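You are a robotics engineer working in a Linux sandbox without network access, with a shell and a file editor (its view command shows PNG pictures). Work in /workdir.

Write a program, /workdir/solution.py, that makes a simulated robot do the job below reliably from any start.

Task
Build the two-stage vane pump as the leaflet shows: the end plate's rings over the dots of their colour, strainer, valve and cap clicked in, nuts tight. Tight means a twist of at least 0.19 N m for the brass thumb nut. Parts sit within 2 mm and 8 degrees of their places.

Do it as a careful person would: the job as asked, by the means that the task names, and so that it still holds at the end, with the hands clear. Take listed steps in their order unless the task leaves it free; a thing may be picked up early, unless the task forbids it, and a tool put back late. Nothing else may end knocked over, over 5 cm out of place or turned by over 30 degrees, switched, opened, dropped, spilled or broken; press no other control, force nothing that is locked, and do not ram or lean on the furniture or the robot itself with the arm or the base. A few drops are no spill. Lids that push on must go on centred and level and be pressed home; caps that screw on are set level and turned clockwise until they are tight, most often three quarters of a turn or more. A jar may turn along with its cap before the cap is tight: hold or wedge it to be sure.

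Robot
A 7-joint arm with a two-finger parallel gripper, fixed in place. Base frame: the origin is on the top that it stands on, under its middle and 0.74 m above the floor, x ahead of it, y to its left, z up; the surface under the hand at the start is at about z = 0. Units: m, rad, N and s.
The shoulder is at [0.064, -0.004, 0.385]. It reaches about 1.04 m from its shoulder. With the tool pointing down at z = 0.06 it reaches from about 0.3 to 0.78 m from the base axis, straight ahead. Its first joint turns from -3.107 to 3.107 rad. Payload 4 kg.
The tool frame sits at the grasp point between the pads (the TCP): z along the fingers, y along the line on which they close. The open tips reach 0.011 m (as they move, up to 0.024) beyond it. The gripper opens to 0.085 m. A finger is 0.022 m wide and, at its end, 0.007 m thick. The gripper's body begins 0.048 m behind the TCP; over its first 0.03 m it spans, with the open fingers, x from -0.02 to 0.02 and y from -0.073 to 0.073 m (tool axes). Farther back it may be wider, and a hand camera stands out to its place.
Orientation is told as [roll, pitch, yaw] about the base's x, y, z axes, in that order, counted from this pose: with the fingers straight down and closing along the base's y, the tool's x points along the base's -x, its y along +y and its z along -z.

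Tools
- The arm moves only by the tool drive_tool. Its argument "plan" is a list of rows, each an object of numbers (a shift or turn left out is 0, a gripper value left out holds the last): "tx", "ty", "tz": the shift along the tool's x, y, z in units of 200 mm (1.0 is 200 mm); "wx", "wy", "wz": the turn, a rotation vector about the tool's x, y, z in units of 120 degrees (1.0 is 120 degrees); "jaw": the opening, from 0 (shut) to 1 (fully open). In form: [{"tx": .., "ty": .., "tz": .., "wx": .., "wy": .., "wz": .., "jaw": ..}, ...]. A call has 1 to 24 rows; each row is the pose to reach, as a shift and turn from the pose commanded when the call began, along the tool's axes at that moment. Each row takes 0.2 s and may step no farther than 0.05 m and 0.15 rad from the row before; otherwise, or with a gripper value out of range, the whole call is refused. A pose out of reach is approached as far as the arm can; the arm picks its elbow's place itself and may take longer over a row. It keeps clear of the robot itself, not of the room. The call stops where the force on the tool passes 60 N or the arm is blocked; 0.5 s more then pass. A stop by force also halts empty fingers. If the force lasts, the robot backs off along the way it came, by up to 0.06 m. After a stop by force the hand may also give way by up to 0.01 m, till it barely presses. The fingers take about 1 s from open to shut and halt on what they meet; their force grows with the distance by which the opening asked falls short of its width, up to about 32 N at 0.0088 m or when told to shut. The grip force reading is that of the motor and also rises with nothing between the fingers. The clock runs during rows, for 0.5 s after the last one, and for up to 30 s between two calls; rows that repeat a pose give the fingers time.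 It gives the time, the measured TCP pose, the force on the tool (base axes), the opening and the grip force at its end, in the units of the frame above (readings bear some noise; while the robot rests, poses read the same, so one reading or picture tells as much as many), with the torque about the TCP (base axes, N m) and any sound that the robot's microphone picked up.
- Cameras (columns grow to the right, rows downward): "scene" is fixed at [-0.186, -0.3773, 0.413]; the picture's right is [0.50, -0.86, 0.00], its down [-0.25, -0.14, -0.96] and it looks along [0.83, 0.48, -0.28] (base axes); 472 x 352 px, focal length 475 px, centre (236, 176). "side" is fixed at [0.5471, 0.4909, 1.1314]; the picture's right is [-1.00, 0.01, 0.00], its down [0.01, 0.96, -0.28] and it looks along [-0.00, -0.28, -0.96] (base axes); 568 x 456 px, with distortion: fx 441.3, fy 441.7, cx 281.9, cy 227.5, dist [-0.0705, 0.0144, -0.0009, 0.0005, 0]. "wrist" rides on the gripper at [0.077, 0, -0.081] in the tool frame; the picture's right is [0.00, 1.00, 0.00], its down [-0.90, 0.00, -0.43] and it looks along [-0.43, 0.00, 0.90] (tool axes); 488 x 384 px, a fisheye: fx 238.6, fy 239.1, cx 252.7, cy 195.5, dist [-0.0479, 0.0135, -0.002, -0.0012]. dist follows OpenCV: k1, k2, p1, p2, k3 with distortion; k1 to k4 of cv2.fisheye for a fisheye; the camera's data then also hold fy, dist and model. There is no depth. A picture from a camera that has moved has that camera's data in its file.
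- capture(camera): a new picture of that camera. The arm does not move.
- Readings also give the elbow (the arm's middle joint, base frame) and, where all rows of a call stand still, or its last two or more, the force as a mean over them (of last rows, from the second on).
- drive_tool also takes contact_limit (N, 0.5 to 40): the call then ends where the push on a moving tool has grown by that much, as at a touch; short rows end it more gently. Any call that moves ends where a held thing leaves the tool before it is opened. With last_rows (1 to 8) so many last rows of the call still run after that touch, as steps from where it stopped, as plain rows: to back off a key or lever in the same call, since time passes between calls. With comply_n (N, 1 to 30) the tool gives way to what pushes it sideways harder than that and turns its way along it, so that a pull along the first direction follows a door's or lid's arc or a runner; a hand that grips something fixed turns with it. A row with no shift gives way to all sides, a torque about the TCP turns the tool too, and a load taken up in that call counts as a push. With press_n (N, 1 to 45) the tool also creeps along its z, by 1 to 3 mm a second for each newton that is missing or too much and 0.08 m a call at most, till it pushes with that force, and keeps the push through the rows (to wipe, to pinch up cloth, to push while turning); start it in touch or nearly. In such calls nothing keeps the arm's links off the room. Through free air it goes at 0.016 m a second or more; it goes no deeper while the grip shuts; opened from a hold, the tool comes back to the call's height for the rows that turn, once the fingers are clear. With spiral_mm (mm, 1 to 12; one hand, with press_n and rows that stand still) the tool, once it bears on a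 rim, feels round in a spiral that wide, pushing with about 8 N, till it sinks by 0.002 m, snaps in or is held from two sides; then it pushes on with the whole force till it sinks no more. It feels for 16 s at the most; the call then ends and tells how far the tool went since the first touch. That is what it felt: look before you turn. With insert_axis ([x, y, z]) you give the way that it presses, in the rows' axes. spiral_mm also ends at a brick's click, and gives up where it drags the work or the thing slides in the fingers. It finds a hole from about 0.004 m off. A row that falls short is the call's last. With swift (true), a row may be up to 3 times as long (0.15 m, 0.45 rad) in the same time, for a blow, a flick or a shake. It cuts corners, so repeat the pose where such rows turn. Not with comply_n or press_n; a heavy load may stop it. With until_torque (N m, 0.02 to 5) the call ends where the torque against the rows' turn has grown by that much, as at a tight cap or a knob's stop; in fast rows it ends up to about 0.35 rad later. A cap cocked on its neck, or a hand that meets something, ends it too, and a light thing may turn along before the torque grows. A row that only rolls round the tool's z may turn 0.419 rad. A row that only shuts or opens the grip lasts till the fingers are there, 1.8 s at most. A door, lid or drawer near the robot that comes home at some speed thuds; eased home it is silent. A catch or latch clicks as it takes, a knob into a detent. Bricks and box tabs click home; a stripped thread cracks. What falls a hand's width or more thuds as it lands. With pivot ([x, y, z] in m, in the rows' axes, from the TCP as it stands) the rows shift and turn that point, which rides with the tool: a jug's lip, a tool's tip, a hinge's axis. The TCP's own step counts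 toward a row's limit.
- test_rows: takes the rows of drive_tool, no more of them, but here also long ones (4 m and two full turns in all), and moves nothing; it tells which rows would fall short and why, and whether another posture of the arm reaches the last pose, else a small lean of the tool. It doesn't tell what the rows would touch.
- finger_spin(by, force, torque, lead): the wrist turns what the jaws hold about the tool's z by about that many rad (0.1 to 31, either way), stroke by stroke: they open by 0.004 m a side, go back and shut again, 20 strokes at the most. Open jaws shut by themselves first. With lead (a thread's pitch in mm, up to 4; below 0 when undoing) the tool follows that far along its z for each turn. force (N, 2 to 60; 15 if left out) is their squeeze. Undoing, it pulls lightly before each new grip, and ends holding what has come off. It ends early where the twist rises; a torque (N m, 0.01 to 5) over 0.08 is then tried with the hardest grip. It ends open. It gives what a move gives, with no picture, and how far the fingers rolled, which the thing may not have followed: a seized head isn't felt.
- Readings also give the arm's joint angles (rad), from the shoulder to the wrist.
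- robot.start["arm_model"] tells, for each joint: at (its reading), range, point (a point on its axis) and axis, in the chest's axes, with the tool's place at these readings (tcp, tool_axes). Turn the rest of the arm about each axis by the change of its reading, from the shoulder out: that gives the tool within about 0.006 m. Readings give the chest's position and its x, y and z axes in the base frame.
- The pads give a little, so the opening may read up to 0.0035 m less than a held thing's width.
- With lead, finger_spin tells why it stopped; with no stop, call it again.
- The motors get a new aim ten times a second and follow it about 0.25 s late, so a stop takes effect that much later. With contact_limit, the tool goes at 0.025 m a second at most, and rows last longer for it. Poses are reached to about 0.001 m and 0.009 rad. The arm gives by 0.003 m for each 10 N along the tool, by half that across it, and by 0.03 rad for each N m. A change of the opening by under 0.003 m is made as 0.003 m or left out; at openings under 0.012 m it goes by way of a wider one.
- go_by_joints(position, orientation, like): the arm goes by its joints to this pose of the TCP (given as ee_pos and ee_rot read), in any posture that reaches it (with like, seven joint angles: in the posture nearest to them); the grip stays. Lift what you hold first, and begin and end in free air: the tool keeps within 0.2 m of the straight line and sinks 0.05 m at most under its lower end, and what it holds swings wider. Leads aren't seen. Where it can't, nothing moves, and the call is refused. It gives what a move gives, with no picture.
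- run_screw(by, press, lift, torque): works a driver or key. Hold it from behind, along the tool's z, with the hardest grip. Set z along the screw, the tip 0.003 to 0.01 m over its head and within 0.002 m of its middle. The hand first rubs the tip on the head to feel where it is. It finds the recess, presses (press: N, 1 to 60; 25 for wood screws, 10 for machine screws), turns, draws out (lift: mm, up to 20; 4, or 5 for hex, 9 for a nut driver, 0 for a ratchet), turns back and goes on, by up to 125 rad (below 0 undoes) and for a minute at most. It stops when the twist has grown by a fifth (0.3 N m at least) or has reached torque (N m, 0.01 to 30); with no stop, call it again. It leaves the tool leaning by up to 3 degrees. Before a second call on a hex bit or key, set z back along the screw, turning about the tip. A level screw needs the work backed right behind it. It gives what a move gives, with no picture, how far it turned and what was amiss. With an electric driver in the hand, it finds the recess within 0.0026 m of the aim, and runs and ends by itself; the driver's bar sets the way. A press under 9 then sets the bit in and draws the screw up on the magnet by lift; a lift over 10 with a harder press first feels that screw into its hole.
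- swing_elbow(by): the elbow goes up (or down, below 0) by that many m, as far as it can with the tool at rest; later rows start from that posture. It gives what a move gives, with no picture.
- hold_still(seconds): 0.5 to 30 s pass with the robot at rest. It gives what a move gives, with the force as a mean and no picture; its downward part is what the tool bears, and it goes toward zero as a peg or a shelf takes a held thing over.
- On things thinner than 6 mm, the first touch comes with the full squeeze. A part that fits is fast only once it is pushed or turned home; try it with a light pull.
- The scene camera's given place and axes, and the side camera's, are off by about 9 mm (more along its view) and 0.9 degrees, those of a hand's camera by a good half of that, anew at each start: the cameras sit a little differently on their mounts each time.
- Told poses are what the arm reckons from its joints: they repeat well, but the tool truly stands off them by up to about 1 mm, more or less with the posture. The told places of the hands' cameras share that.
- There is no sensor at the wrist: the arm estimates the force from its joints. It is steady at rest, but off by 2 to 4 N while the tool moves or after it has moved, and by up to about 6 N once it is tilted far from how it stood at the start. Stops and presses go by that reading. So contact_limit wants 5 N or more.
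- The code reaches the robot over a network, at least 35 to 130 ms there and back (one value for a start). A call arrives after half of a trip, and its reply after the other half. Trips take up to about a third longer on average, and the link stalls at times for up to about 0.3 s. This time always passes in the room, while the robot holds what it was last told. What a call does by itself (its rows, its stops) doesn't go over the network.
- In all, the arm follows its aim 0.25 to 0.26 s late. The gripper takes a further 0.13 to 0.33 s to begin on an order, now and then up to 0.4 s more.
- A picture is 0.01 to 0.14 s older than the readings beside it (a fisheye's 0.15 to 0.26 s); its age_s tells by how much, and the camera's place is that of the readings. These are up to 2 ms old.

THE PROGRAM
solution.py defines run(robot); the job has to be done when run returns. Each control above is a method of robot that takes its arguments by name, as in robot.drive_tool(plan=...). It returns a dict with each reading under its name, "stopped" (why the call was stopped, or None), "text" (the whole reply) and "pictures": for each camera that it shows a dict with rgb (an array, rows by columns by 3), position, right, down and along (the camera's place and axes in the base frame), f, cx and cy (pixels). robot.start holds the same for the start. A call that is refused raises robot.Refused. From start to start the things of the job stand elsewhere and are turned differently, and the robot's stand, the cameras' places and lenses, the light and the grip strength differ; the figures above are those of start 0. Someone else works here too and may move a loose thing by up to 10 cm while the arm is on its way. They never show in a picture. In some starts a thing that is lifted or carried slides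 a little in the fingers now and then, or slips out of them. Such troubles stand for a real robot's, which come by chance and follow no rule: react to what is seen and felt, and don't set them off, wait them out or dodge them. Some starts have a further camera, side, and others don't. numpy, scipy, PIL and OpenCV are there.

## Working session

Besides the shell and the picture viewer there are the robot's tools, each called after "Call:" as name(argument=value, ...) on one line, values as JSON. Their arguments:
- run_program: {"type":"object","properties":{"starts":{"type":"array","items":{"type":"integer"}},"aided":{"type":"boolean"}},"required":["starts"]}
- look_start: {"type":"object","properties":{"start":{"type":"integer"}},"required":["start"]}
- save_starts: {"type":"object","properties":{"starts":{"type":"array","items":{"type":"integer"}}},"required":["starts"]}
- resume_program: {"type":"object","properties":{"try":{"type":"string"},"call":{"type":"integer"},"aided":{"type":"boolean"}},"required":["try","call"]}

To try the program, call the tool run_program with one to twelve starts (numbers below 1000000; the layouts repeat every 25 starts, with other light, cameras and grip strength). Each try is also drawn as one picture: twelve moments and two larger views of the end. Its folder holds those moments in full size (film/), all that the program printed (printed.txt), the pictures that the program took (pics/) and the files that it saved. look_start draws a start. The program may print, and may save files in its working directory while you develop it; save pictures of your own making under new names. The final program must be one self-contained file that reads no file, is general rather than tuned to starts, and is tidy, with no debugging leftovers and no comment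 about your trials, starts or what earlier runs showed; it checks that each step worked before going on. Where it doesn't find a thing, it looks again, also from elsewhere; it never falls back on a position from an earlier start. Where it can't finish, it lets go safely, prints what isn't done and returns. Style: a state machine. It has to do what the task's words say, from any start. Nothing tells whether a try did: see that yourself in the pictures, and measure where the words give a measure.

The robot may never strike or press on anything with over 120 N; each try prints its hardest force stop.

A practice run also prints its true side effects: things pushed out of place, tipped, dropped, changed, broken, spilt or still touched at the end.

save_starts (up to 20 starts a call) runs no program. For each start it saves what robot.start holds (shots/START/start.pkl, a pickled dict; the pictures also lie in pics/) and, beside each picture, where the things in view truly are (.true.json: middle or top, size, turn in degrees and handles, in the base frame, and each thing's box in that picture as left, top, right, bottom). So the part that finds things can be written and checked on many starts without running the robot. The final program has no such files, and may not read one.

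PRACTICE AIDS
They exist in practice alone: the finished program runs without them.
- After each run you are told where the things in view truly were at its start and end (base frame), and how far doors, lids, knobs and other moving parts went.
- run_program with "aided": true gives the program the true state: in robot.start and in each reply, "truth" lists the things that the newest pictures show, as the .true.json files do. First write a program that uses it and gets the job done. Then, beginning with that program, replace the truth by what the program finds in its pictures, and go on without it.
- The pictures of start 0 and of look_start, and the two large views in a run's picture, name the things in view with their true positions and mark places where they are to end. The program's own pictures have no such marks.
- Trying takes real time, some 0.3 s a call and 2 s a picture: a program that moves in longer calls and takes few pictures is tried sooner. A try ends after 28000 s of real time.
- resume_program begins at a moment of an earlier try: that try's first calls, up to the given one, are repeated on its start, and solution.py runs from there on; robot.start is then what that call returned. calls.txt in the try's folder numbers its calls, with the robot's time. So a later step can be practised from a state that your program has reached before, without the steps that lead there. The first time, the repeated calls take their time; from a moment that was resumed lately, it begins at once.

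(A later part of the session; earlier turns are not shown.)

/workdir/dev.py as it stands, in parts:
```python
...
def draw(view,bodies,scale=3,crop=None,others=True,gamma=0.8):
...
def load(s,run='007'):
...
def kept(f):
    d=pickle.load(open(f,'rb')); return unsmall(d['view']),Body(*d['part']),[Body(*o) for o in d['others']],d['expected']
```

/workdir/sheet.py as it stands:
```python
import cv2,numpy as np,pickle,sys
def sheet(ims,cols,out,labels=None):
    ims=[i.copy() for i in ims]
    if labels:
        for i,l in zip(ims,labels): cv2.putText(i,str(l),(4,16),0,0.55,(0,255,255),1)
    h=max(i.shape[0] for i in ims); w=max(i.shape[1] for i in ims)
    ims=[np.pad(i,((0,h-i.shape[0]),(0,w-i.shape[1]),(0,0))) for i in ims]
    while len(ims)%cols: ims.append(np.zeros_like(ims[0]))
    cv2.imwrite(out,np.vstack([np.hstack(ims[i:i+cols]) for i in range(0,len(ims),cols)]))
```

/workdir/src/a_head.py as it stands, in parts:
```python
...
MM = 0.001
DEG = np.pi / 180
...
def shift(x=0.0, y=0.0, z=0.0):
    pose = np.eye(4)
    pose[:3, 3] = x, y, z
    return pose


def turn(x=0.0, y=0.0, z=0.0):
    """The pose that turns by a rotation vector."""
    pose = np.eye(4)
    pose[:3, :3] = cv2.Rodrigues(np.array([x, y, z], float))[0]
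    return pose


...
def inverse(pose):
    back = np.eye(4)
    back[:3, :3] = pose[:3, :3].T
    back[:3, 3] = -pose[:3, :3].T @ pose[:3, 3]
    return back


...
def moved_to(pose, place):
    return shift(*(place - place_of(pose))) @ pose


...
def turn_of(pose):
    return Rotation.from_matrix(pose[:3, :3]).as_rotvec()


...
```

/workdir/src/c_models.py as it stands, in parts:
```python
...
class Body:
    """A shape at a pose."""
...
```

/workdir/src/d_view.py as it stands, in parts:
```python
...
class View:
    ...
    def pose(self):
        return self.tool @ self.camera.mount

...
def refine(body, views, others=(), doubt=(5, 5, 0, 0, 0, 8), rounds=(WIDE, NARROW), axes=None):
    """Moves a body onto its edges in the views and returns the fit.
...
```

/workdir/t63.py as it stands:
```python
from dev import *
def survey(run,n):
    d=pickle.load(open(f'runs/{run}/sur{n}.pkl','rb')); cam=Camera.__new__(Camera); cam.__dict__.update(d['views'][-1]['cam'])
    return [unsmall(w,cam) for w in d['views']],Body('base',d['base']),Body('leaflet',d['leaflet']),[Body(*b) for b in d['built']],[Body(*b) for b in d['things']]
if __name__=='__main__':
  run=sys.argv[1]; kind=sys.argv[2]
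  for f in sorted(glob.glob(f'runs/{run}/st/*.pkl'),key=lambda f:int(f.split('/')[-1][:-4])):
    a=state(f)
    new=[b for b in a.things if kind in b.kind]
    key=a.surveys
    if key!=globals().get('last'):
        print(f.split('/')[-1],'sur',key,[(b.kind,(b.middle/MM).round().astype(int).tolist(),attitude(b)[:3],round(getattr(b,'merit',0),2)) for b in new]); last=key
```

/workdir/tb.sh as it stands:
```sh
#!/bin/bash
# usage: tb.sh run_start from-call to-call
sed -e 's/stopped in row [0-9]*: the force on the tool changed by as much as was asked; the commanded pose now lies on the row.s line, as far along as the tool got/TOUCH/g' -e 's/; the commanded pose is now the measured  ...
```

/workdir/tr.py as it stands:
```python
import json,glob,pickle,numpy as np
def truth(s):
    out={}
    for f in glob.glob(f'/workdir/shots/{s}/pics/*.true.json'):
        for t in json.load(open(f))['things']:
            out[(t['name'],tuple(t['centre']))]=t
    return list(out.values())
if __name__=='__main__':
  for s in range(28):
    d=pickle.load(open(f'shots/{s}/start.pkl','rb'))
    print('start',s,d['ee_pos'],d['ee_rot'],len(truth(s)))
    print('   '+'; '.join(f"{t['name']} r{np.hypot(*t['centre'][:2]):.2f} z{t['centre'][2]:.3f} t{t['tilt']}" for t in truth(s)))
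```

```bash
cd /workdir && ./tb.sh 045_start64 0 2000 150 | head -48; rm resume.json
```

```text
survey [780 1733s real 1129 cpu 1] nut
 [820 1791s] surveyed 13 missing [] []
choose [820 1791s real 1173 cpu 22] nut
 [820 1791s] plan nut hold [ 0. 0. 25.62] up [-0. 0. -1.] True 0.043
 [824 1816s] shown 0.87 1
 [824 1816s] hover nut sup 0.69 n 97 merit 0.61 [-0.8 -0.1 0. ] [-0. 0. -0.] 
 [824 1816s] other way up
choose [824 1816s real 1180 cpu 23] nut
 [824 1816s] plan nut hold [ 0.7 0. 18.39] up [-0.79 -0. 0.62] False 0.043
 [830 1838s] shown 0.92 1
 [830 1838s] hover nut sup 0.71 n 135 merit 0.62 [ 0.4 -0.6 -0. ] [ 0. -0. 0.] 
 [833 1843s] gripped 24.8/24.6 38.6 [ 0.66 0. 17.85] [ 1.3 -2.5 0.8]
 [841 1858s] hand nut sup 0.69 n 130 [ 0.5 -0.4 2.2] [-0. -0.4 -0. ] 
 [843 1860s] set down -0.899727640890682 [1.3 1.8 2.2]
choose [845 1863s real 1213 cpu 37] nut
 [845 1863s] plan nut hold [-10.7 0. 27.35] up [ 0.79 -0. -0.62] False 0.043
 [850 1883s] hover nut sup 0.61 n 103 merit 0.57 [-5.9 -1.5 0. ] [ 0. -0. 1.7] 
choose [850 1883s real 1228 cpu 46] nut
 [850 1883s] plan nut hold [-13.36 0. 25.87] up [ 0.87 -0. -0.5 ] False 0.043
 [854 1895s] hover nut sup 0.65 n 103 merit 0.63 [-0.1 0. 0. ] [-0. 0. -3.2] 
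 [858 1901s] gripped 24.8/24.6 37.5 [-13.84 0. 25.8 ] [ 1. -0.7 0. ]
 [867 1930s] hand nut sup 0.79 n 85 [-0.7 -0.6 0.6] [-0. -0.7 -0. ] 
 [869 1934s] set down -0.8101939124780917 [ 1. -3.1 2.8]
choose [871 1936s real 1265 cpu 62] nut
 [871 1936s] plan nut hold [ 0. 0. 25.62] up [-0. 0. -1.] True 0.043
 [878 1948s] hover nut sup 0.71 n 103 merit 0.65 [0.8 0.9 0. ] [ 0. -0. 1.4] 
 [881 1954s] gripped 24.5/24.6 37.7 [-0.03 0. 25.5 ] [ 1. -0.2 0.9]
 [886 1962s] hand nut sup 0.69 n 72 [-0.1 -0.4 1. ] [-0. 0.5 0. ] 
 [887 1963s] settled [ 0.2 0.1 16.4] [ 0.4 -0.1 -0.9]
 [888 1964s] down [ 0.5 -0.4 4.8] [-0.3 0.5 0. ] TOUCH
screw [888 1964s real 1278 cpu 64] nut
 [889 2030s] spin 1.5 fingers rolled: 16.406 | strokes: 6
 [890 2090s] spin -0.0 fingers rolled: 12.566 | strokes: 5
 [891 2154s] spin -2.3 fingers rolled: 9.006 | strokes: 6 | stopped: the twist at the wrist rose to the torque asked for
 [892 2166s] spin -2.5 fingers rolled: 0.017 | strokes: 2 | stopped: the twist at the wrist rose to the torque asked for
 [893 2183s] last -2.8 fingers rolled: 1.501 | strokes: 2
 [898 2188s] seat nut sup 0.69 n 102 merit 0.58 [ 0.1 -0.1 -0.8] [ 0. -0. 0.] 
 [898 2188s] empty nut sup 0.29 n 98 merit 0.00
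choose [898 2188s real 1404 cpu 64] nut
 [898 2188s] plan nut hold [-0. 0. 25.62] up [ 0. -0. -1.] True 0.043
 [903 2202s] hover nut sup 0.67 n 102 merit 0.64 [-0.6 -0.2 0. ] [-0. 0. -0.3] 
 [906 2207s] gripped 24.8/24.6 37.5 [-0.39 0. 25.62] [ 0.4 1. -0.1]
 [911 2213s] hand nut sup 0.69 n 75 [-0.4 -0.4 1.3] [-0. 1.2 0. ] 
 [916 2218s] settled [ 0.7 -0.7 17. ] [ 0. 0.7 -2.9]
 [917 2219s] down [ 0.6 -0.4 4.4] [1.3 0.4 0.8] TOUCH
screw [917 2219s real 1416 cpu 66] nut
 [918 2284s] spin 0.2 fingers rolled: 16.755 | strokes: 6
 [919 2344s] spin -2.4 fingers rolled: 12.566 | strokes: 5
```

Call:
run_program(starts=[74,75,76,77,78,79,80,81,82,83])

```text
start 74: the program ran to its end; ended at 1371 s after 553 calls; force stops 0; side effects: none; picture: runs/046_start74/film.png
truly, at the start (base frame, m): tall stator middle [0.703, 0.295, 0.015], turned 45.0 degrees; tall rotor middle [0.624, 0.145, 0.015], turned 84.0 degrees; tall vane middle [0.526, 0.441, 0.023], turned -126.0 degrees; tall vane middle [0.508, 0.416, 0.023], turned -126.0 degrees; middle plate middle [0.374, 0.044, 0.016], turned -127.0 degrees; short stator middle [0.562, 0.556, 0.009], turned -122.0 degrees; short rotor middle [0.366, 0.263, 0.009], turned 119.0 degrees; short vane middle [0.604, 0.301, 0.009], turned -160.0 degrees; short vane middle [0.444, 0.296, 0.009], turned -31.0 degrees; end plate middle [0.446, -0.009, 0.017], turned -127.0 degrees; steel spacer middle [0.488, 0.127, 0.008], turned -26.0 degrees; steel spacer middle [0.166, 0.075, 0.008], turned 165.0 degrees; inlet strainer middle [0.592, 0.049, 0.009], turned -89.0 degrees; exhaust valve middle [0.314, 0.333, 0.009], turned -4.0 degrees; shaft cap middle [0.235, 0.317, 0.009], turned -97.0 degrees; brass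 thumb nut middle [0.432, -0.15, 0.007], turned 107.0 degrees
truly, at the end (base frame, m): tall stator middle [0.488, 0.205, 0.053], turned 45.0 degrees; tall rotor middle [0.486, 0.207, 0.053], turned 44.0 degrees; middle plate middle [0.488, 0.205, 0.072], turned -135.0 degrees; short stator middle [0.488, 0.205, 0.085], turned -135.0 degrees; short rotor middle [0.486, 0.207, 0.085], turned 45.0 degrees; end plate middle [0.488, 0.205, 0.099], turned -135.0 degrees; steel spacer middle [0.521, 0.237, 0.112], turned 50.0 degrees; steel spacer middle [0.456, 0.172, 0.112], turned 180.0 degrees; inlet strainer middle [0.507, 0.223, 0.107], turned -119.0 degrees; exhaust valve middle [0.47, 0.186, 0.107], turned -93.0 degrees; shaft cap middle [0.488, 0.205, 0.108], turned -114.0 degrees; brass thumb nut middle [0.455, 0.172, 0.127], turned 118.0 degrees; brass thumb nut middle [0.52, 0.237, 0.127], turned 162.0 degrees; valve holder middle [0.311, 0.127, 0.006], turned -135.0 degrees; plate rest middle [0.41, 0.017, 0.006], turned -127.0 degrees; vane holder middle [0.499, 0.404, 0.007], turned -125.0 degrees

start 75: the program ran to its end; ended at 1490 s after 632 calls; force stops 0; side effects: none; picture: runs/046_start75/film.png
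truly, at the start (base frame, m): tall stator middle [0.772, 0.382, 0.015], turned 166.0 degrees; tall rotor middle [0.649, 0.14, 0.015], turned -121.0 degrees; tall vane middle [0.63, 0.384, 0.023], turned -111.0 degrees; tall vane middle [0.62, 0.356, 0.023], turned -111.0 degrees; middle plate middle [0.381, 0.013, 0.016], turned -124.0 degrees; short stator middle [0.909, 0.308, 0.009], turned 86.0 degrees; short rotor middle [0.617, 0.498, 0.009], turned 35.0 degrees; short vane middle [0.463, 0.371, 0.009], turned -9.0 degrees; end plate middle [0.456, -0.038, 0.017], turned -124.0 degrees; steel spacer middle [0.476, -0.25, 0.008], turned -95.0 degrees; steel spacer middle [0.645, 0.045, 0.008], turned 15.0 degrees; inlet strainer middle [0.388, -0.135, 0.009], turned 44.0 degrees; exhaust valve middle [0.438, 0.219, 0.009], turned -119.0 degrees; shaft cap middle [0.61, 0.078, 0.009], turned -180.0 degrees; brass thumb nut middle [0.347, 0.188, 0.007], turned 131.0 degrees; brass thumb nut middle [0.263, 0.135, 0.007], turned 18.0 degrees
truly, at the end (base frame, m): tall stator middle [0.524, 0.17, 0.053], turned -135.0 degrees; tall rotor middle [0.522, 0.172, 0.053], turned -135.0 degrees; tall vane middle [0.511, 0.162, 0.053], turned -135.0 degrees; tall vane middle [0.533, 0.183, 0.053], turned -136.0 degrees; middle plate middle [0.524, 0.17, 0.072], turned -135.0 degrees; short stator middle [0.524, 0.17, 0.085], turned 45.0 degrees; short rotor middle [0.522, 0.171, 0.085], turned 46.0 degrees; end plate middle [0.524, 0.17, 0.099], turned -135.0 degrees; steel spacer middle [0.491, 0.137, 0.112], turned -20.0 degrees; steel spacer middle [0.556, 0.202, 0.112], turned 60.0 degrees; inlet strainer middle [0.542, 0.188, 0.107], turned -121.0 degrees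; exhaust valve middle [0.505, 0.152, 0.107], turned -110.0 degrees; shaft cap middle [0.524, 0.17, 0.108], turned -149.0 degrees; brass thumb nut middle [0.556, 0.202, 0.127], turned 108.0 degrees; brass thumb nut middle [0.491, 0.137, 0.127], turned -3.0 degrees; valve holder middle [0.347, 0.092, 0.006], turned -135.0 degrees

start 76: the program ran to its end; ended at 1933 s after 854 calls; force stops 0; side effects: none; picture: runs/046_start76/film.png
truly, at the start (base frame, m): tall stator middle [0.64, 0.544, 0.015], turned 0.0 degrees; tall rotor middle [0.631, 0.126, 0.015], turned 123.0 degrees; tall vane middle [0.691, 0.379, 0.023], turned -152.0 degrees; tall vane middle [0.665, 0.365, 0.023], turned -152.0 degrees; middle plate middle [0.37, 0.07, 0.016], turned -141.0 degrees; short stator middle [0.851, 0.354, 0.009], turned 108.0 degrees; short rotor middle [0.511, 0.35, 0.009], turned -31.0 degrees; end plate middle [0.427, 0.001, 0.017], turned -141.0 degrees; steel spacer middle [0.427, 0.288, 0.008], turned -58.0 degrees; steel spacer middle [0.569, 0.145, 0.008], turned 97.0 degrees; inlet strainer middle [0.48, -0.118, 0.009], turned -126.0 degrees; exhaust valve middle [0.21, 0.004, 0.009], turned -160.0 degrees; shaft cap middle [0.541, 0.199, 0.017], turned -78.0 degrees; brass thumb nut middle [0.298, -0.094, 0.007], turned -60.0 degrees; brass thumb nut middle [0.266, -0.034, 0.007], turned -113.0 degrees; valve holder middle [0.311, 0.127, 0.006], turned -135.0 degrees
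truly, at the end (base frame, m): tall stator middle [0.488, 0.205, 0.053], turned 45.0 degrees; tall rotor middle [0.486, 0.207, 0.053], turned -136.0 degrees; tall vane middle [0.475, 0.197, 0.053], turned -136.0 degrees; tall vane middle [0.497, 0.217, 0.053], turned -138.0 degrees; middle plate middle [0.488, 0.205, 0.072], turned -135.0 degrees; short stator middle [0.488, 0.205, 0.085], turned 45.0 degrees; short rotor middle [0.486, 0.207, 0.085], turned 46.0 degrees; end plate middle [0.488, 0.205, 0.099], turned -135.0 degrees; steel spacer middle [0.456, 0.173, 0.112], turned -45.0 degrees; steel spacer middle [0.521, 0.238, 0.112], turned 125.0 degrees; inlet strainer middle [0.506, 0.224, 0.107], turned -107.0 degrees; exhaust valve middle [0.469, 0.187, 0.107], turned -109.0 degrees; shaft cap middle [0.488, 0.205, 0.108], turned -124.0 degrees; brass thumb nut middle [0.455, 0.172, 0.127], turned -40.0 degrees; brass thumb nut middle [0.52, 0.237, 0.127], turned -100.0 degrees; valve holder middle [0.311, 0.127, 0.006], turned -135.0 degrees
bring: the arm was stopped on its way
bring: the arm was stopped on its way
grasp: the end plate didn't come up

start 77: the program ran to its end; ended at 2096 s after 886 calls; force stops 0; side effects: none; picture: runs/046_start77/film.png
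truly, at the start (base frame, m): tall stator middle [0.482, 0.46, 0.015], turned -129.0 degrees; tall rotor middle [0.383, 0.15, 0.015], turned 18.0 degrees; tall vane middle [0.561, 0.334, 0.023], turned -127.0 degrees; tall vane middle [0.543, 0.31, 0.023], turned -127.0 degrees; middle plate middle [0.359, -0.017, 0.016], turned -145.0 degrees; short stator middle [0.677, 0.4, 0.009], turned -132.0 degrees; short rotor middle [0.683, 0.089, 0.009], turned -27.0 degrees; short vane middle [0.52, 0.049, 0.009], turned 117.0 degrees; end plate middle [0.411, -0.091, 0.017], turned -145.0 degrees; steel spacer middle [0.267, 0.196, 0.008], turned -75.0 degrees; steel spacer middle [0.54, 0.076, 0.008], turned 7.0 degrees; inlet strainer middle [0.47, 0.328, 0.009], turned -62.0 degrees; exhaust valve middle [0.484, -0.032, 0.009], turned -33.0 degrees; shaft cap middle [0.421, 0.053, 0.014], turned 135.0 degrees; brass thumb nut middle [0.358, -0.222, 0.007], turned -150.0 degrees; brass thumb nut middle [0.249, -0.119, 0.007], turned -2.0 degrees
truly, at the end (base frame, m): tall stator middle [0.488, 0.134, 0.053], turned -135.0 degrees; tall rotor middle [0.486, 0.136, 0.053], turned 45.0 degrees; tall vane middle [0.476, 0.125, 0.053], turned -135.0 degrees; tall vane middle [0.497, 0.146, 0.053], turned -137.0 degrees; middle plate middle [0.488, 0.134, 0.072], turned -135.0 degrees; short stator middle [0.488, 0.134, 0.085], turned -135.0 degrees; end plate middle [0.488, 0.134, 0.099], turned -135.0 degrees; steel spacer middle [0.456, 0.101, 0.112], turned -75.0 degrees; steel spacer middle [0.521, 0.167, 0.112], turned 55.0 degrees; inlet strainer middle [0.507, 0.153, 0.107], turned 37.0 degrees; exhaust valve middle [0.47, 0.116, 0.107], turned 52.0 degrees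; shaft cap middle [0.488, 0.134, 0.108], turned 16.0 degrees; brass thumb nut middle [0.455, 0.102, 0.127], turned -113.0 degrees; brass thumb nut middle [0.52, 0.167, 0.127], turned 36.0 degrees; valve holder middle [0.311, 0.057, 0.006], turned -135.0 degrees; plate rest middle [0.385, -0.054, 0.006], turned -145.0 degrees
bring: the arm was stopped on its way
grasp: the fingers haven't got the short vane
grasp: the fingers haven't got the strainer
bring: the arm was stopped on its way

start 78: the program ran to its end; ended at 1428 s after 578 calls; force stops 0; side effects: none; picture: runs/046_start78/film.png
truly, at the start (base frame, m): tall stator middle [0.327, -0.657, 0.015], turned -38.0 degrees; tall rotor middle [0.518, -0.663, 0.015], turned 13.0 degrees; tall vane middle [0.427, -0.483, 0.023], turned 110.0 degrees; tall vane middle [0.416, -0.455, 0.023], turned 110.0 degrees; middle plate middle [0.083, -0.396, 0.016], turned 119.0 degrees; short stator middle [0.355, -0.815, 0.009], turned -140.0 degrees; short rotor middle [0.357, -0.534, 0.009], turned 7.0 degrees; short vane middle [0.177, -0.668, 0.009], turned -46.0 degrees; short vane middle [0.307, -0.42, 0.009], turned -36.0 degrees; end plate middle [0.005, -0.44, 0.017], turned 119.0 degrees; steel spacer middle [-0.095, -0.404, 0.008], turned -122.0 degrees; steel spacer middle [0.157, -0.467, 0.008], turned 84.0 degrees; inlet strainer middle [0.178, -0.603, 0.009], turned 2.0 degrees; exhaust valve middle [-0.167, -0.412, 0.009], turned 98.0 degrees; shaft cap middle [0.143, -0.635, 0.009], turned 163.0 degrees; brass thumb nut middle [0.093, -0.24, 0.007], turned -179.0 degrees
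truly, at the end (base frame, m): tall stator middle [0.24, -0.523, 0.053], turned -45.0 degrees; tall rotor middle [0.242, -0.522, 0.053], turned -42.0 degrees; tall vane middle [0.23, -0.511, 0.053], turned 137.0 degrees; tall vane middle [0.253, -0.532, 0.053], turned 138.0 degrees; middle plate middle [0.241, -0.524, 0.072], turned 135.0 degrees; short stator middle [0.24, -0.523, 0.085], turned -45.0 degrees; short rotor middle [0.242, -0.521, 0.085], turned -45.0 degrees; short vane middle [0.231, -0.511, 0.085], turned -43.0 degrees; short vane middle [0.252, -0.532, 0.085], turned -48.0 degrees; end plate middle [0.241, -0.524, 0.099], turned 135.0 degrees; steel spacer middle [0.208, -0.491, 0.112], turned -61.0 degrees; steel spacer middle [0.273, -0.555, 0.112], turned 99.0 degrees; inlet strainer middle [0.259, -0.542, 0.107], turned 135.0 degrees; exhaust valve middle [0.222, -0.505, 0.107], turned 130.0 degrees; shaft cap middle [0.241, -0.524, 0.108], turned -151.0 degrees; brass thumb nut middle [0.208, -0.491, 0.127], turned 177.0 degrees

start 79: the program ran to its end; ended at 1420 s after 578 calls; force stops 0; side effects: none; picture: runs/046_start79/film.png
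truly, at the start (base frame, m): tall stator middle [0.632, 0.171, 0.015], turned -40.0 degrees; tall rotor middle [0.545, 0.399, 0.015], turned 42.0 degrees; tall vane middle [0.634, 0.368, 0.023], turned -131.0 degrees; tall vane middle [0.614, 0.345, 0.023], turned -131.0 degrees; middle plate middle [0.357, -0.032, 0.016], turned -157.0 degrees; short stator middle [0.722, 0.499, 0.009], turned -72.0 degrees; short rotor middle [0.749, 0.17, 0.009], turned -80.0 degrees; short vane middle [0.38, 0.123, 0.009], turned -105.0 degrees; short vane middle [0.681, 0.271, 0.009], turned 43.0 degrees; end plate middle [0.392, -0.114, 0.017], turned -157.0 degrees; steel spacer middle [0.444, 0.199, 0.008], turned -83.0 degrees; steel spacer middle [0.509, 0.005, 0.008], turned 72.0 degrees; inlet strainer middle [0.391, 0.161, 0.009], turned -11.0 degrees; exhaust valve middle [0.565, 0.07, 0.009], turned 84.0 degrees; shaft cap middle [0.427, 0.076, 0.017], turned 26.0 degrees; brass thumb nut middle [0.46, 0.013, 0.007], turned 56.0 degrees
truly, at the end (base frame, m): tall stator middle [0.488, 0.134, 0.053], turned 45.0 degrees; tall rotor middle [0.486, 0.136, 0.053], turned 45.0 degrees; tall vane middle [0.475, 0.125, 0.053], turned -135.0 degrees; tall vane middle [0.497, 0.147, 0.053], turned -134.0 degrees; middle plate middle [0.488, 0.135, 0.072], turned -135.0 degrees; short stator middle [0.488, 0.135, 0.085], turned -135.0 degrees; short rotor middle [0.486, 0.136, 0.085], turned -135.0 degrees; short vane middle [0.497, 0.146, 0.085], turned -137.0 degrees; short vane middle [0.475, 0.126, 0.085], turned 40.0 degrees; end plate middle [0.488, 0.135, 0.099], turned -135.0 degrees; steel spacer middle [0.52, 0.167, 0.112], turned -127.0 degrees; steel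 spacer middle [0.455, 0.102, 0.112], turned 117.0 degrees; inlet strainer middle [0.506, 0.153, 0.107], turned -119.0 degrees; exhaust valve middle [0.469, 0.116, 0.107], turned -123.0 degrees; shaft cap middle [0.488, 0.135, 0.108], turned 50.0 degrees; brass thumb nut middle [0.52, 0.167, 0.127], turned 34.0 degrees

start 80: the program ran to its end; ended at 1579 s after 660 calls; force stops 0; side effects: none; picture: runs/046_start80/film.png
truly, at the start (base frame, m): tall stator middle [0.635, 0.199, 0.015], turned -29.0 degrees; tall rotor middle [0.275, 0.233, 0.015], turned 172.0 degrees; tall vane middle [0.44, 0.312, 0.023], turned -129.0 degrees; tall vane middle [0.422, 0.289, 0.023], turned -129.0 degrees; middle plate middle [0.324, -0.067, 0.016], turned -132.0 degrees; short stator middle [0.475, 0.43, 0.009], turned 73.0 degrees; short rotor middle [0.547, 0.064, 0.009], turned 15.0 degrees; short vane middle [0.599, 0.139, 0.009], turned -166.0 degrees; end plate middle [0.391, -0.127, 0.017], turned -132.0 degrees; steel spacer middle [0.525, -0.106, 0.008], turned 69.0 degrees; steel spacer middle [0.216, -0.112, 0.008], turned 148.0 degrees; inlet strainer middle [0.337, -0.323, 0.009], turned 17.0 degrees; exhaust valve middle [0.338, 0.137, 0.009], turned -110.0 degrees; shaft cap middle [0.46, 0.186, 0.01], turned -80.0 degrees; brass thumb nut middle [0.493, 0.032, 0.007], turned 130.0 degrees; brass thumb nut middle [0.168, -0.156, 0.007], turned 17.0 degrees
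truly, at the end (base frame, m): tall stator middle [0.452, 0.098, 0.053], turned 45.0 degrees; tall rotor middle [0.451, 0.101, 0.053], turned -135.0 degrees; middle plate middle [0.452, 0.098, 0.072], turned -135.0 degrees; short stator middle [0.452, 0.098, 0.085], turned 45.0 degrees; short rotor middle [0.451, 0.101, 0.085], turned 49.0 degrees; end plate middle [0.453, 0.099, 0.099], turned -135.0 degrees; steel spacer middle [0.485, 0.132, 0.112], turned 128.0 degrees; steel spacer middle [0.42, 0.066, 0.112], turned -162.0 degrees; inlet strainer middle [0.471, 0.118, 0.107], turned -115.0 degrees; exhaust valve middle [0.434, 0.081, 0.107], turned -138.0 degrees; shaft cap middle [0.453, 0.099, 0.108], turned 3.0 degrees; brass thumb nut middle [0.485, 0.131, 0.127], turned 163.0 degrees; brass thumb nut middle [0.42, 0.066, 0.127], turned 42.0 degrees; valve holder middle [0.276, 0.021, 0.006], turned -135.0 degrees; vane holder middle [0.413, 0.277, 0.007], turned -129.0 degrees; plate rest middle [0.358, -0.097, 0.006], turned -132.0 degrees
approach: the spacer isn't where it was

start 81: the program ran to its end; ended at 1728 s after 730 calls; force stops 0; side effects: none; picture: runs/046_start81/film.png
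truly, at the start (base frame, m): tall stator middle [0.739, 0.202, 0.015], turned -40.0 degrees; tall rotor middle [0.499, 0.467, 0.015], turned -66.0 degrees; tall vane middle [0.485, 0.349, 0.023], turned -107.0 degrees; tall vane middle [0.476, 0.321, 0.023], turned -107.0 degrees; middle plate middle [0.359, -0.056, 0.016], turned -115.0 degrees; short stator middle [0.725, 0.348, 0.009], turned 143.0 degrees; short rotor middle [0.621, 0.301, 0.009], turned -11.0 degrees; short vane middle [0.561, 0.405, 0.009], turned -173.0 degrees; short vane middle [0.689, 0.302, 0.009], turned 45.0 degrees; end plate middle [0.44, -0.094, 0.017], turned -115.0 degrees; steel spacer middle [0.571, 0.077, 0.008], turned 149.0 degrees; steel spacer middle [0.319, 0.191, 0.008], turned -3.0 degrees; inlet strainer middle [0.688, 0.091, 0.009], turned -77.0 degrees; exhaust valve middle [0.603, 0.205, 0.009], turned -39.0 degrees; shaft cap middle [0.52, 0.208, 0.017], turned -144.0 degrees; brass thumb nut middle [0.37, 0.21, 0.007], turned -123.0 degrees
truly, at the end (base frame, m): tall stator middle [0.488, 0.134, 0.053], turned 45.0 degrees; tall rotor middle [0.487, 0.136, 0.053], turned -135.0 degrees; tall vane middle [0.476, 0.125, 0.053], turned -135.0 degrees; tall vane middle [0.497, 0.146, 0.053], turned -134.0 degrees; middle plate middle [0.488, 0.134, 0.072], turned -136.0 degrees; short stator middle [0.488, 0.134, 0.085], turned -135.0 degrees; short rotor middle [0.486, 0.136, 0.085], turned 45.0 degrees; short vane middle [0.476, 0.125, 0.085], turned -135.0 degrees; short vane middle [0.497, 0.146, 0.085], turned 45.0 degrees; end plate middle [0.488, 0.134, 0.099], turned -135.0 degrees; steel spacer middle [0.521, 0.166, 0.112], turned -172.0 degrees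; steel spacer middle [0.456, 0.101, 0.112], turned 12.0 degrees; inlet strainer middle [0.507, 0.152, 0.107], turned -121.0 degrees; exhaust valve middle [0.47, 0.116, 0.107], turned -137.0 degrees; shaft cap middle [0.488, 0.134, 0.108], turned -144.0 degrees; brass thumb nut middle [0.52, 0.167, 0.127], turned -173.0 degrees
grasp: the tall rotor didn't come up
bring: the arm was stopped on its way

start 82: the program ran to its end; ended at 1927 s after 814 calls; force stops 0; side effects: none; picture: runs/046_start82/film.png
truly, at the start (base frame, m): tall stator middle [0.742, 0.211, 0.015], turned -87.0 degrees; tall rotor middle [0.618, 0.108, 0.015], turned -3.0 degrees; tall vane middle [0.649, 0.346, 0.023], turned -113.0 degrees; tall vane middle [0.637, 0.319, 0.023], turned -113.0 degrees; middle plate middle [0.381, 0.02, 0.016], turned -129.0 degrees; short stator middle [0.835, 0.313, 0.009], turned -168.0 degrees; short rotor middle [0.671, 0.473, 0.009], turned -171.0 degrees; short vane middle [0.548, 0.068, 0.009], turned 10.0 degrees; end plate middle [0.451, -0.037, 0.017], turned -129.0 degrees; steel spacer middle [0.467, -0.145, 0.008], turned 99.0 degrees; steel spacer middle [0.321, -0.151, 0.008], turned 69.0 degrees; inlet strainer middle [0.431, 0.223, 0.009], turned 118.0 degrees; exhaust valve middle [0.263, -0.011, 0.009], turned -21.0 degrees; shaft cap middle [0.375, -0.103, 0.009], turned -123.0 degrees; brass thumb nut middle [0.295, -0.062, 0.007], turned 68.0 degrees; brass thumb nut middle [0.647, 0.048, 0.007], turned -144.0 degrees
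truly, at the end (base frame, m): tall stator middle [0.523, 0.17, 0.053], turned -135.0 degrees; tall rotor middle [0.521, 0.172, 0.053], turned 45.0 degrees; tall vane middle [0.51, 0.16, 0.053], turned -135.0 degrees; tall vane middle [0.532, 0.182, 0.053], turned -135.0 degrees; middle plate middle [0.523, 0.17, 0.072], turned -135.0 degrees; short stator middle [0.523, 0.169, 0.085], turned -135.0 degrees; short rotor middle [0.522, 0.171, 0.085], turned -135.0 degrees; short vane middle [0.511, 0.16, 0.085], turned -135.0 degrees; end plate middle [0.523, 0.17, 0.099], turned -135.0 degrees; steel spacer middle [0.556, 0.202, 0.112], turned 159.0 degrees; steel spacer middle [0.491, 0.137, 0.112], turned 128.0 degrees; inlet strainer middle [0.542, 0.188, 0.107], turned -117.0 degrees; exhaust valve middle [0.505, 0.152, 0.107], turned 56.0 degrees; shaft cap middle [0.523, 0.17, 0.108], turned -62.0 degrees; brass thumb nut middle [0.491, 0.137, 0.127], turned 91.0 degrees; brass thumb nut middle [0.556, 0.202, 0.127], turned -139.0 degrees
insert: the short stator doesn't go in
bring: the arm was stopped on its way
bring: the arm was stopped on its way
grasp: the fingers haven't got the cap

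start 83: the program ran to its end; ended at 1502 s after 619 calls; force stops 0; side effects: none; picture: runs/046_start83/film.png
truly, at the start (base frame, m): tall stator middle [0.718, 0.224, 0.015], turned -178.0 degrees; tall rotor middle [0.452, 0.213, 0.015], turned 51.0 degrees; tall vane middle [0.542, 0.455, 0.023], turned -137.0 degrees; tall vane middle [0.52, 0.434, 0.023], turned -137.0 degrees; middle plate middle [0.455, 0.029, 0.016], turned -141.0 degrees; short stator middle [0.793, 0.349, 0.009], turned 70.0 degrees; short rotor middle [0.906, 0.269, 0.009], turned -115.0 degrees; short vane middle [0.513, 0.204, 0.017], turned -144.0 degrees; end plate middle [0.512, -0.042, 0.017], turned -141.0 degrees; steel spacer middle [0.355, -0.018, 0.008], turned -22.0 degrees; steel spacer middle [0.274, -0.042, 0.008], turned 167.0 degrees; inlet strainer middle [0.532, -0.158, 0.009], turned 47.0 degrees; exhaust valve middle [0.506, 0.293, 0.009], turned -121.0 degrees; shaft cap middle [0.602, 0.07, 0.009], turned 33.0 degrees; brass thumb nut middle [0.345, 0.168, 0.007], turned -97.0 degrees; brass thumb nut middle [0.382, -0.168, 0.007], turned -113.0 degrees
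truly, at the end (base frame, m): tall stator middle [0.559, 0.205, 0.053], turned -135.0 degrees; tall rotor middle [0.557, 0.207, 0.053], turned 45.0 degrees; tall vane middle [0.546, 0.196, 0.053], turned -134.0 degrees; tall vane middle [0.568, 0.217, 0.053], turned -135.0 degrees; middle plate middle [0.559, 0.205, 0.072], turned -135.0 degrees; short stator middle [0.558, 0.205, 0.085], turned 45.0 degrees; short rotor middle [0.557, 0.207, 0.085], turned -135.0 degrees; short vane middle [0.568, 0.217, 0.085], turned -136.0 degrees; end plate middle [0.559, 0.205, 0.099], turned -135.0 degrees; steel spacer middle [0.592, 0.237, 0.112], turned 22.0 degrees; steel spacer middle [0.527, 0.172, 0.112], turned -148.0 degrees; inlet strainer middle [0.577, 0.224, 0.107], turned -136.0 degrees; exhaust valve middle [0.54, 0.187, 0.107], turned -144.0 degrees; shaft cap middle [0.559, 0.205, 0.109], turned 57.0 degrees; brass thumb nut middle [0.591, 0.237, 0.127], turned -119.0 degrees; brass thumb nut middle [0.526, 0.172, 0.127], turned 167.0 degrees
approach: the short rotor isn't where it was
```

```bash
cd /workdir; cp solution.py old/sol_046.py; grep -n "TROUBLE\|other way" runs/046_*/log.txt | cut -c6-170; ./tb.sh 046_start82 215 262 170 | head -30
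```

```text
046_start76/log.txt:37:   [100 200s] TROUBLE the arm was stopped on its way stopped in row 4: the held thing left the tool; the commanded pose is now the measured on
046_start76/log.txt:205:   [403 756s] TROUBLE the arm was stopped on its way stopped in row 15: the held thing left the tool; the commanded pose is now the measured 
046_start76/log.txt:227:   [471 883s] TROUBLE the end plate didn't come up stopped in row 3: the held thing left the tool; the commanded pose is now the measured one
046_start77/log.txt:132:   [250 437s] TROUBLE the arm was stopped on its way heard: thud | stopped in row 13: the held thing left the tool; the commanded pose is now
046_start77/log.txt:172:   [343 667s] TROUBLE the fingers haven't got the short vane 
046_start77/log.txt:308:   [592 1152s] TROUBLE the fingers haven't got the strainer 
046_start77/log.txt:320:   [648 1266s] TROUBLE the arm was stopped on its way heard: thud | stopped in row 9: the held thing left the tool; the commanded pose is now
046_start80/log.txt:297:   [505 904s] TROUBLE the spacer isn't where it was 
046_start81/log.txt:17:   [70 144s] TROUBLE the tall rotor didn't come up stopped in row 3: the held thing left the tool; the commanded pose is now the measured one
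046_start81/log.txt:314:   [567 1017s] TROUBLE the arm was stopped on its way stopped in row 5: the held thing left the tool; the commanded pose is now the measured 
046_start82/log.txt:128:   [233 464s] TROUBLE the short stator doesn't go in 
046_start82/log.txt:159:   [275 527s] TROUBLE the arm was stopped on its way stopped in row 1: the held thing left the tool; the commanded pose is now the measured o
046_start82/log.txt:171:   [329 641s] TROUBLE the arm was stopped on its way heard: thud | stopped in row 6: the held thing left the tool; the commanded pose is now 
046_start82/log.txt:254:   [489 962s] TROUBLE the fingers haven't got the cap 
046_start83/log.txt:110:   [226 411s] TROUBLE the short rotor isn't where it was 
 [216 381s] hand short stator sup 0.30 n 208 [-2.1 -0.1 1.3] [-0. -6.3 0. ] 
 [221 386s] settled [ 0.8 -0. 60.2] [-3.7 -5.3 -1.6]
 [222 388s] down [ 0.4 0.4 33.5] [ 1.4 -0.9 -1.1] TOUCH
 [224 407s] spiral [0.3 0.7 8.8] [-1.7 9.3 0.1] 
 [225 408s] down [0.6 0.4 8.8] [ 1.1 0.6 -0.9] TOUCH
 [227 426s] spiral [-0.5 0.2 7.5] [ 2.4 6.4 -0.6] 
 [228 427s] down [-0.5 0.2 7.6] [ 0.5 -0.1 -0.9] TOUCH
 [230 445s] spiral [-2. 0.6 6.1] [1.4 0.6 1.3] 
 [231 446s] down [-1.9 0.6 5.9] [1. 1.1 1.3] TOUCH
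 [233 464s] spiral [-2.3 0.2 4.5] [ 1.1 -1.6 0.7] 
 [233 464s] TROUBLE the short stator doesn't go in 
put_away [234 465s real 932 cpu 139] short stator
 [239 474s] hand short stator sup 0.68 n 208 [-3. 0.2 2.7] [ 0. -1.9 -0.1] 
 [241 478s] set down 0.8353039149956789 [1.2 0. 0. ]
choose [243 480s real 941 cpu 139] short stator
 [243 480s] plan short stator hold [-0.01 -0.01 21.95] up [ 0. 0. -1.] True 0.072
 [248 488s] hover short stator sup 0.83 n 271 merit 0.73 [0.9 0.3 0. ] [-0. 0. 0.1] 
 [251 493s] gripped 54.0/53.8 32.5 [-0.01 -0. 21.81] [-0.2 0. 3.2]
 [257 502s] hand short stator sup 0.62 n 249 [ 0.1 0.1 -0.3] [ 0.1 -0.3 0.2] 
 [258 504s] settled [-0.4 0.1 60.4] [ 0.5 0.6 -1.3]
 [259 507s] down [-0.3 0.6 0.6] [1. 0.5 2.5] 
```

```bash
cd /workdir && export OMP_NUM_THREADS=1; python3 - <<'E'
import pickle,numpy as np
for f,k,o in pickle.load(open('slide.pkl','rb')):
    if len(o)>1 and o[0,1]>150 and o[0,0]<0.52: print(f[5:],' | '.join('%.2f %d %.1f'%(x[0],x[1],x[3]) for x in o))
E
python3 t63.py 046_start77 "short vane" | head -5; python3 t63.py 046_start77 strainer | tail -3;  python3 t63.py 046_start82 cap | tail -2; ./tb.sh 046_start77 330 345 170;  ./tb.sh 046_start77 570 593 170;  ./tb.sh 046_start82 478 490 170
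```

```text
039_start27/k/0361_hand_cap.pkl 0.43 163 -0.4 | 0.48 161 1.4 | 0.23 164 9.3 | 0.23 176 12.0
039_start29/k/0356_hand_cap.pkl 0.48 159 0.7 | 0.50 157 2.0 | 0.21 174 9.2 | 0.21 175 12.9
039_start35/k/0424_hand_cap.pkl 0.51 164 1.1 | 0.50 164 2.1 | 0.49 164 3.1 | 0.21 177 13.0
039_start36/k/0451_hand_cap.pkl 0.43 161 0.5 | 0.47 161 1.2 | 0.20 192 10.3 | 0.20 184 12.0
040_start41/k/0330_hand_cap.pkl 0.51 162 0.4 | 0.52 151 0.7 | 0.29 164 9.7 | 0.33 168 12.2
040_start73/k/0252_hand_short_stator.pkl 0.32 217 -0.0 | 0.33 234 4.2 | 0.28 229 7.3 | 0.26 238 12.7
040_start73/k/0384_hand_cap.pkl 0.52 174 -0.7 | 0.49 172 0.7 | 0.22 175 8.8 | 0.23 174 11.8
042_start54/k/0361_hand_cap.pkl 0.39 158 0.6 | 0.39 159 2.1 | 0.18 156 9.3 | 0.19 167 12.9
042_start55/k/0331_hand_cap.pkl 0.43 157 0.8 | 0.47 157 3.2 | 0.44 157 4.9 | 0.14 159 11.4
042_start55/k/0349_hand_cap.pkl 0.45 170 0.4 | 0.43 170 1.7 | 0.20 162 8.8 | 0.19 174 11.8
042_start61/k/0368_hand_cap.pkl 0.52 158 0.1 | 0.55 157 1.2 | 0.23 193 9.8 | 0.23 194 11.6
042_start62/k/0448_hand_cap.pkl 0.51 156 0.5 | 0.52 155 1.8 | 0.21 154 9.1 | 0.27 165 13.2
042_start63/k/0340_hand_cap.pkl 0.45 151 0.9 | 0.48 152 5.0 | 0.50 152 8.1 | 0.40 154 11.2
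044_start50/k/0071_hand_tall_rotor.pkl 0.49 238 -0.2 | 0.50 241 0.4 | 0.21 226 7.5 | 0.20 228 12.5
044_start50/k/0218_hand_short_rotor.pkl 0.44 223 -0.2 | 0.43 226 1.4 | 0.21 241 8.2 | 0.20 241 12.5
044_start50/k/0369_hand_cap.pkl 0.37 159 -0.2 | 0.39 161 1.4 | 0.18 164 8.9 | 0.18 171 12.4
044_start58/k/0377_hand_cap.pkl 0.50 156 -0.4 | 0.51 154 1.2 | 0.25 154 9.4 | 0.25 159 12.1
044_start64/k/0098_hand_tall_stator.pkl 0.24 231 1.0 | 0.69 253 9.8 | 0.70 252 10.0 | 0.70 253 10.2
044_start64/k/0117_hand_tall_stator.pkl 0.32 225 1.4 | 0.74 252 9.8 | 0.75 254 10.0 | 0.74 253 10.2
044_start65/k/0334_hand_cap.pkl 0.51 176 0.7 | 0.56 164 1.8 | 0.21 178 9.5 | 0.24 185 12.0
044_start69/k/0385_hand_cap.pkl 0.46 157 0.9 | 0.46 159 1.7 | 0.20 163 9.8 | 0.20 168 13.0
044_start72/k/0074_hand_tall_rotor.pkl 0.52 224 -0.1 | 0.51 241 0.3 | 0.26 245 7.3 | 0.27 251 12.3
044_start72/k/0209_hand_short_rotor.pkl 0.43 219 -0.5 | 0.41 224 1.3 | 0.21 242 9.0 | 0.23 241 12.8
044_start72/k/0341_hand_cap.pkl 0.43 162 0.5 | 0.47 167 1.6 | 0.16 168 8.2 | 0.22 176 12.2
0.pkl sur 0 []
60.pkl sur 1 [('short vane', [521, 48, 8], 'sta', np.float64(0.65)), ('short vane', [657, 239, 9], 'sta', np.float64(0.58))]
293.pkl sur 2 [('short vane', [517, 19, 2], 'lyi', np.float64(0.67)), ('short vane', [657, 239, 9], 'sta', np.float64(0.61))]
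386.pkl sur 3 [('short vane', [556, 1, 2], 'lyi', np.float64(0.67))]
636.pkl sur 4 []
386.pkl sur 3 [('strainer', [471, 328, 8], 'lyi', np.float64(0.39))]
636.pkl sur 4 [('strainer', [440, 249, 11], 'sta', np.float64(0.4))]
691.pkl sur 5 [('strainer', [476, 238, 8], 'lyi', np.float64(0.53))]
372.pkl sur 3 [('cap', [375, -103, 8], 'sta', np.float64(0.6))]
532.pkl sur 4 [('cap', [360, -190, 8], 'sta', np.float64(0.67))]
 [331 618s] set down -0.36157066814655964 [0.8 0.5 2.3]
choose [333 621s real 1346 cpu 394] short vane
 [333 621s] plan short vane hold [ 2.01 0. 36.01] up [-0.71 -0. -0.71] False 0.028
 [338 659s] hover short vane sup 0.75 n 62 merit 0.68 [0.1 0. 0. ] [ 0. -0. -0.7] 
 [340 663s] touch -2.08007462225606 [-0.3 1.4 1. ]
 [342 665s] gripped 0.0/10.0 27.9 [ 2.75 0. 35.45] [0.8 0.4 0.5]
 [343 667s] TROUBLE the fingers haven't got the short vane 
 [570 1106s] gripped 16.8/16.8 37.7 [-11.58 0. 26.99] [0.9 1.2 1.5]
 [578 1128s] hand strainer sup 0.80 n 92 [ 0.1 -0.4 0.3] [-0. 2.2 -0. ] 
 [580 1130s] set down -1.069701101456028 [-0.8 0.7 1.1]
choose [582 1133s real 2155 cpu 910] strainer
 [582 1133s] plan strainer hold [ 0. 0. 34.04] up [-0. 0. -1.] True 0.035
 [588 1144s] hover strainer sup 0.71 n 136 merit 0.45 [2.3 0.8 0. ] [-0. 0. 0.1] 
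 [591 1150s] gripped 0.0/16.8 30.9 [-0.17 0. 34.02] [ 0.6 0. -0.1]
 [592 1152s] TROUBLE the fingers haven't got the strainer 
 [480 946s] seat end plate sup 0.69 n 297 merit 0.41 [ 0.3 -0.1 -0. ] [ 0. -0. -0.7] 
 [480 946s] empty cap sup 0.13 n 189 merit 0.04
choose [480 946s real 2317 cpu 1087] cap
 [480 946s] plan cap hold [ 0.01 -0.01 30.38] up [-0. 0. -1.] True 0.045
 [485 955s] hover cap sup 0.70 n 189 merit 0.67 [ 0.4 -0.3 0. ] [-0. 0. 0.] 
 [488 960s] gripped 0.0/26.8 23.7 [-0.11 -0. 30.59] [-0.3 0.4 1.5]
 [489 962s] TROUBLE the fingers haven't got the cap 
```

```bash
cd /workdir && export OMP_NUM_THREADS=1; cat > t76.py <<'E'
from dev import *
ims=[]
for f in ['runs/046_start82/k/0216_hand_short_stator.pkl','runs/040_start73/k/0252_hand_short_stator.pkl','runs/044_start64/k/0098_hand_tall_stator.pkl']:
    v,p,o,e=kept(f); best=[]
    for slide in (0,6):
      for tilt in (0,-8,8):
        b=Body(p.kind,shift(z=-slide*MM)@e); F=moved_to(v.tool,b.middle); b.pose=F@turn(y=tilt*DEG)@inverse(F)@b.pose
        fit=refine(b,[v],doubt=(1,0.5,1.5,0.3,2,0.3),axes=v.tool)
        E_=Body(p.kind,e); best.append((fit.support,b))
        print(f[5:16],slide,tilt,'%.2f'%fit.support,fit.count,((b.middle-E_.middle)@v.tool[:3,:3]/MM).round(1),(turn_of(b.pose@inverse(e))@v.tool[:3,:3]/DEG).round(1))
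    ims.append(draw(v,[max(best,key=lambda x:x[0])[1]],scale=1.3))
sheet(ims,3,'v/kv.png')
E
python3 t76.py; ./tb.sh 040_start73 250 265 150
```

```text
046_start82 0 0 0.30 208 [-2.1 -0.1  1.3] [-0.  -6.3  0. ]
046_start82 0 -8 0.38 208 [-1.4  0.1  1.6] [ -0.  -10.1   0.1]
046_start82 0 8 0.49 216 [-4.1  0.2  8.5] [ 0.   2.7 -0. ]
046_start82 6 0 0.73 218 [-4.7 -0.  10.5] [ 0.1 -1.1 -0.2]
046_start82 6 -8 0.72 218 [-4.7 -0.1 10.5] [ 0.  -1.9 -0.1]
046_start82 6 8 0.64 220 [-4.8  0.1  9.7] [ 0.1  1.2 -0.1]
040_start73 0 0 0.32 217 [-1.3 -0.1  1.3] [-0.  -0.6  0. ]
040_start73 0 -8 0.37 220 [-0.8  0.   1.2] [-0.1 -9.9 -0. ]
040_start73 0 8 0.29 64 [-0.4 -0.2  0.5] [-0.1  8.8 -0. ]
040_start73 6 0 0.34 226 [ 3.8 -0.4  5. ] [-0.1  0.4  0. ]
040_start73 6 -8 0.28 226 [ 3.7 -0.2  5.3] [-0.1 -7.2 -0.1]
040_start73 6 8 0.27 67 [ 4.2 -0.2  5.3] [-0.   7.4 -0. ]
044_start64 0 0 0.24 231 [-0.1  0.5  1. ] [ 0.  -1.1  0. ]
044_start64 0 -8 0.38 211 [-2.5 -0.2  0.9] [  0.  -12.6  -0.1]
044_start64 0 8 0.29 249 [ 0.  -0.1  2.4] [-0.   9.6 -0.2]
044_start64 6 0 0.69 253 [ 0.5 -0.5  9.9] [-0.1  0.3 -0. ]
044_start64 6 -8 0.69 253 [ 0.5 -0.4 10. ] [-0.   0.1  0. ]
044_start64 6 8 0.67 252 [ 0.5 -0.5  9.7] [-0.1  0.9 -0. ]
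 [252 460s] hand short stator sup 0.32 n 217 [-1.3 -0.1 1.3] [-0. -0.6 0. ] 
 [254 463s] set down 4.40859198093233 [ 1.3 -0.3 -2.6]
choose [256 466s real 665 cpu 107] short stator
 [256 466s] plan short stator hold [ 0. 0. 21.95] up [-0. 0. -1.] True 0.072
 [260 473s] hover short stator sup 0.79 n 272 merit 0.70 [ 3.2 -1.2 -0. ] [ 0. 0. -0.1] 
 [263 479s] gripped 54.0/53.8 39.3 [-0.11 0. 22.06] [-0.7 -0.9 -0.1]
```

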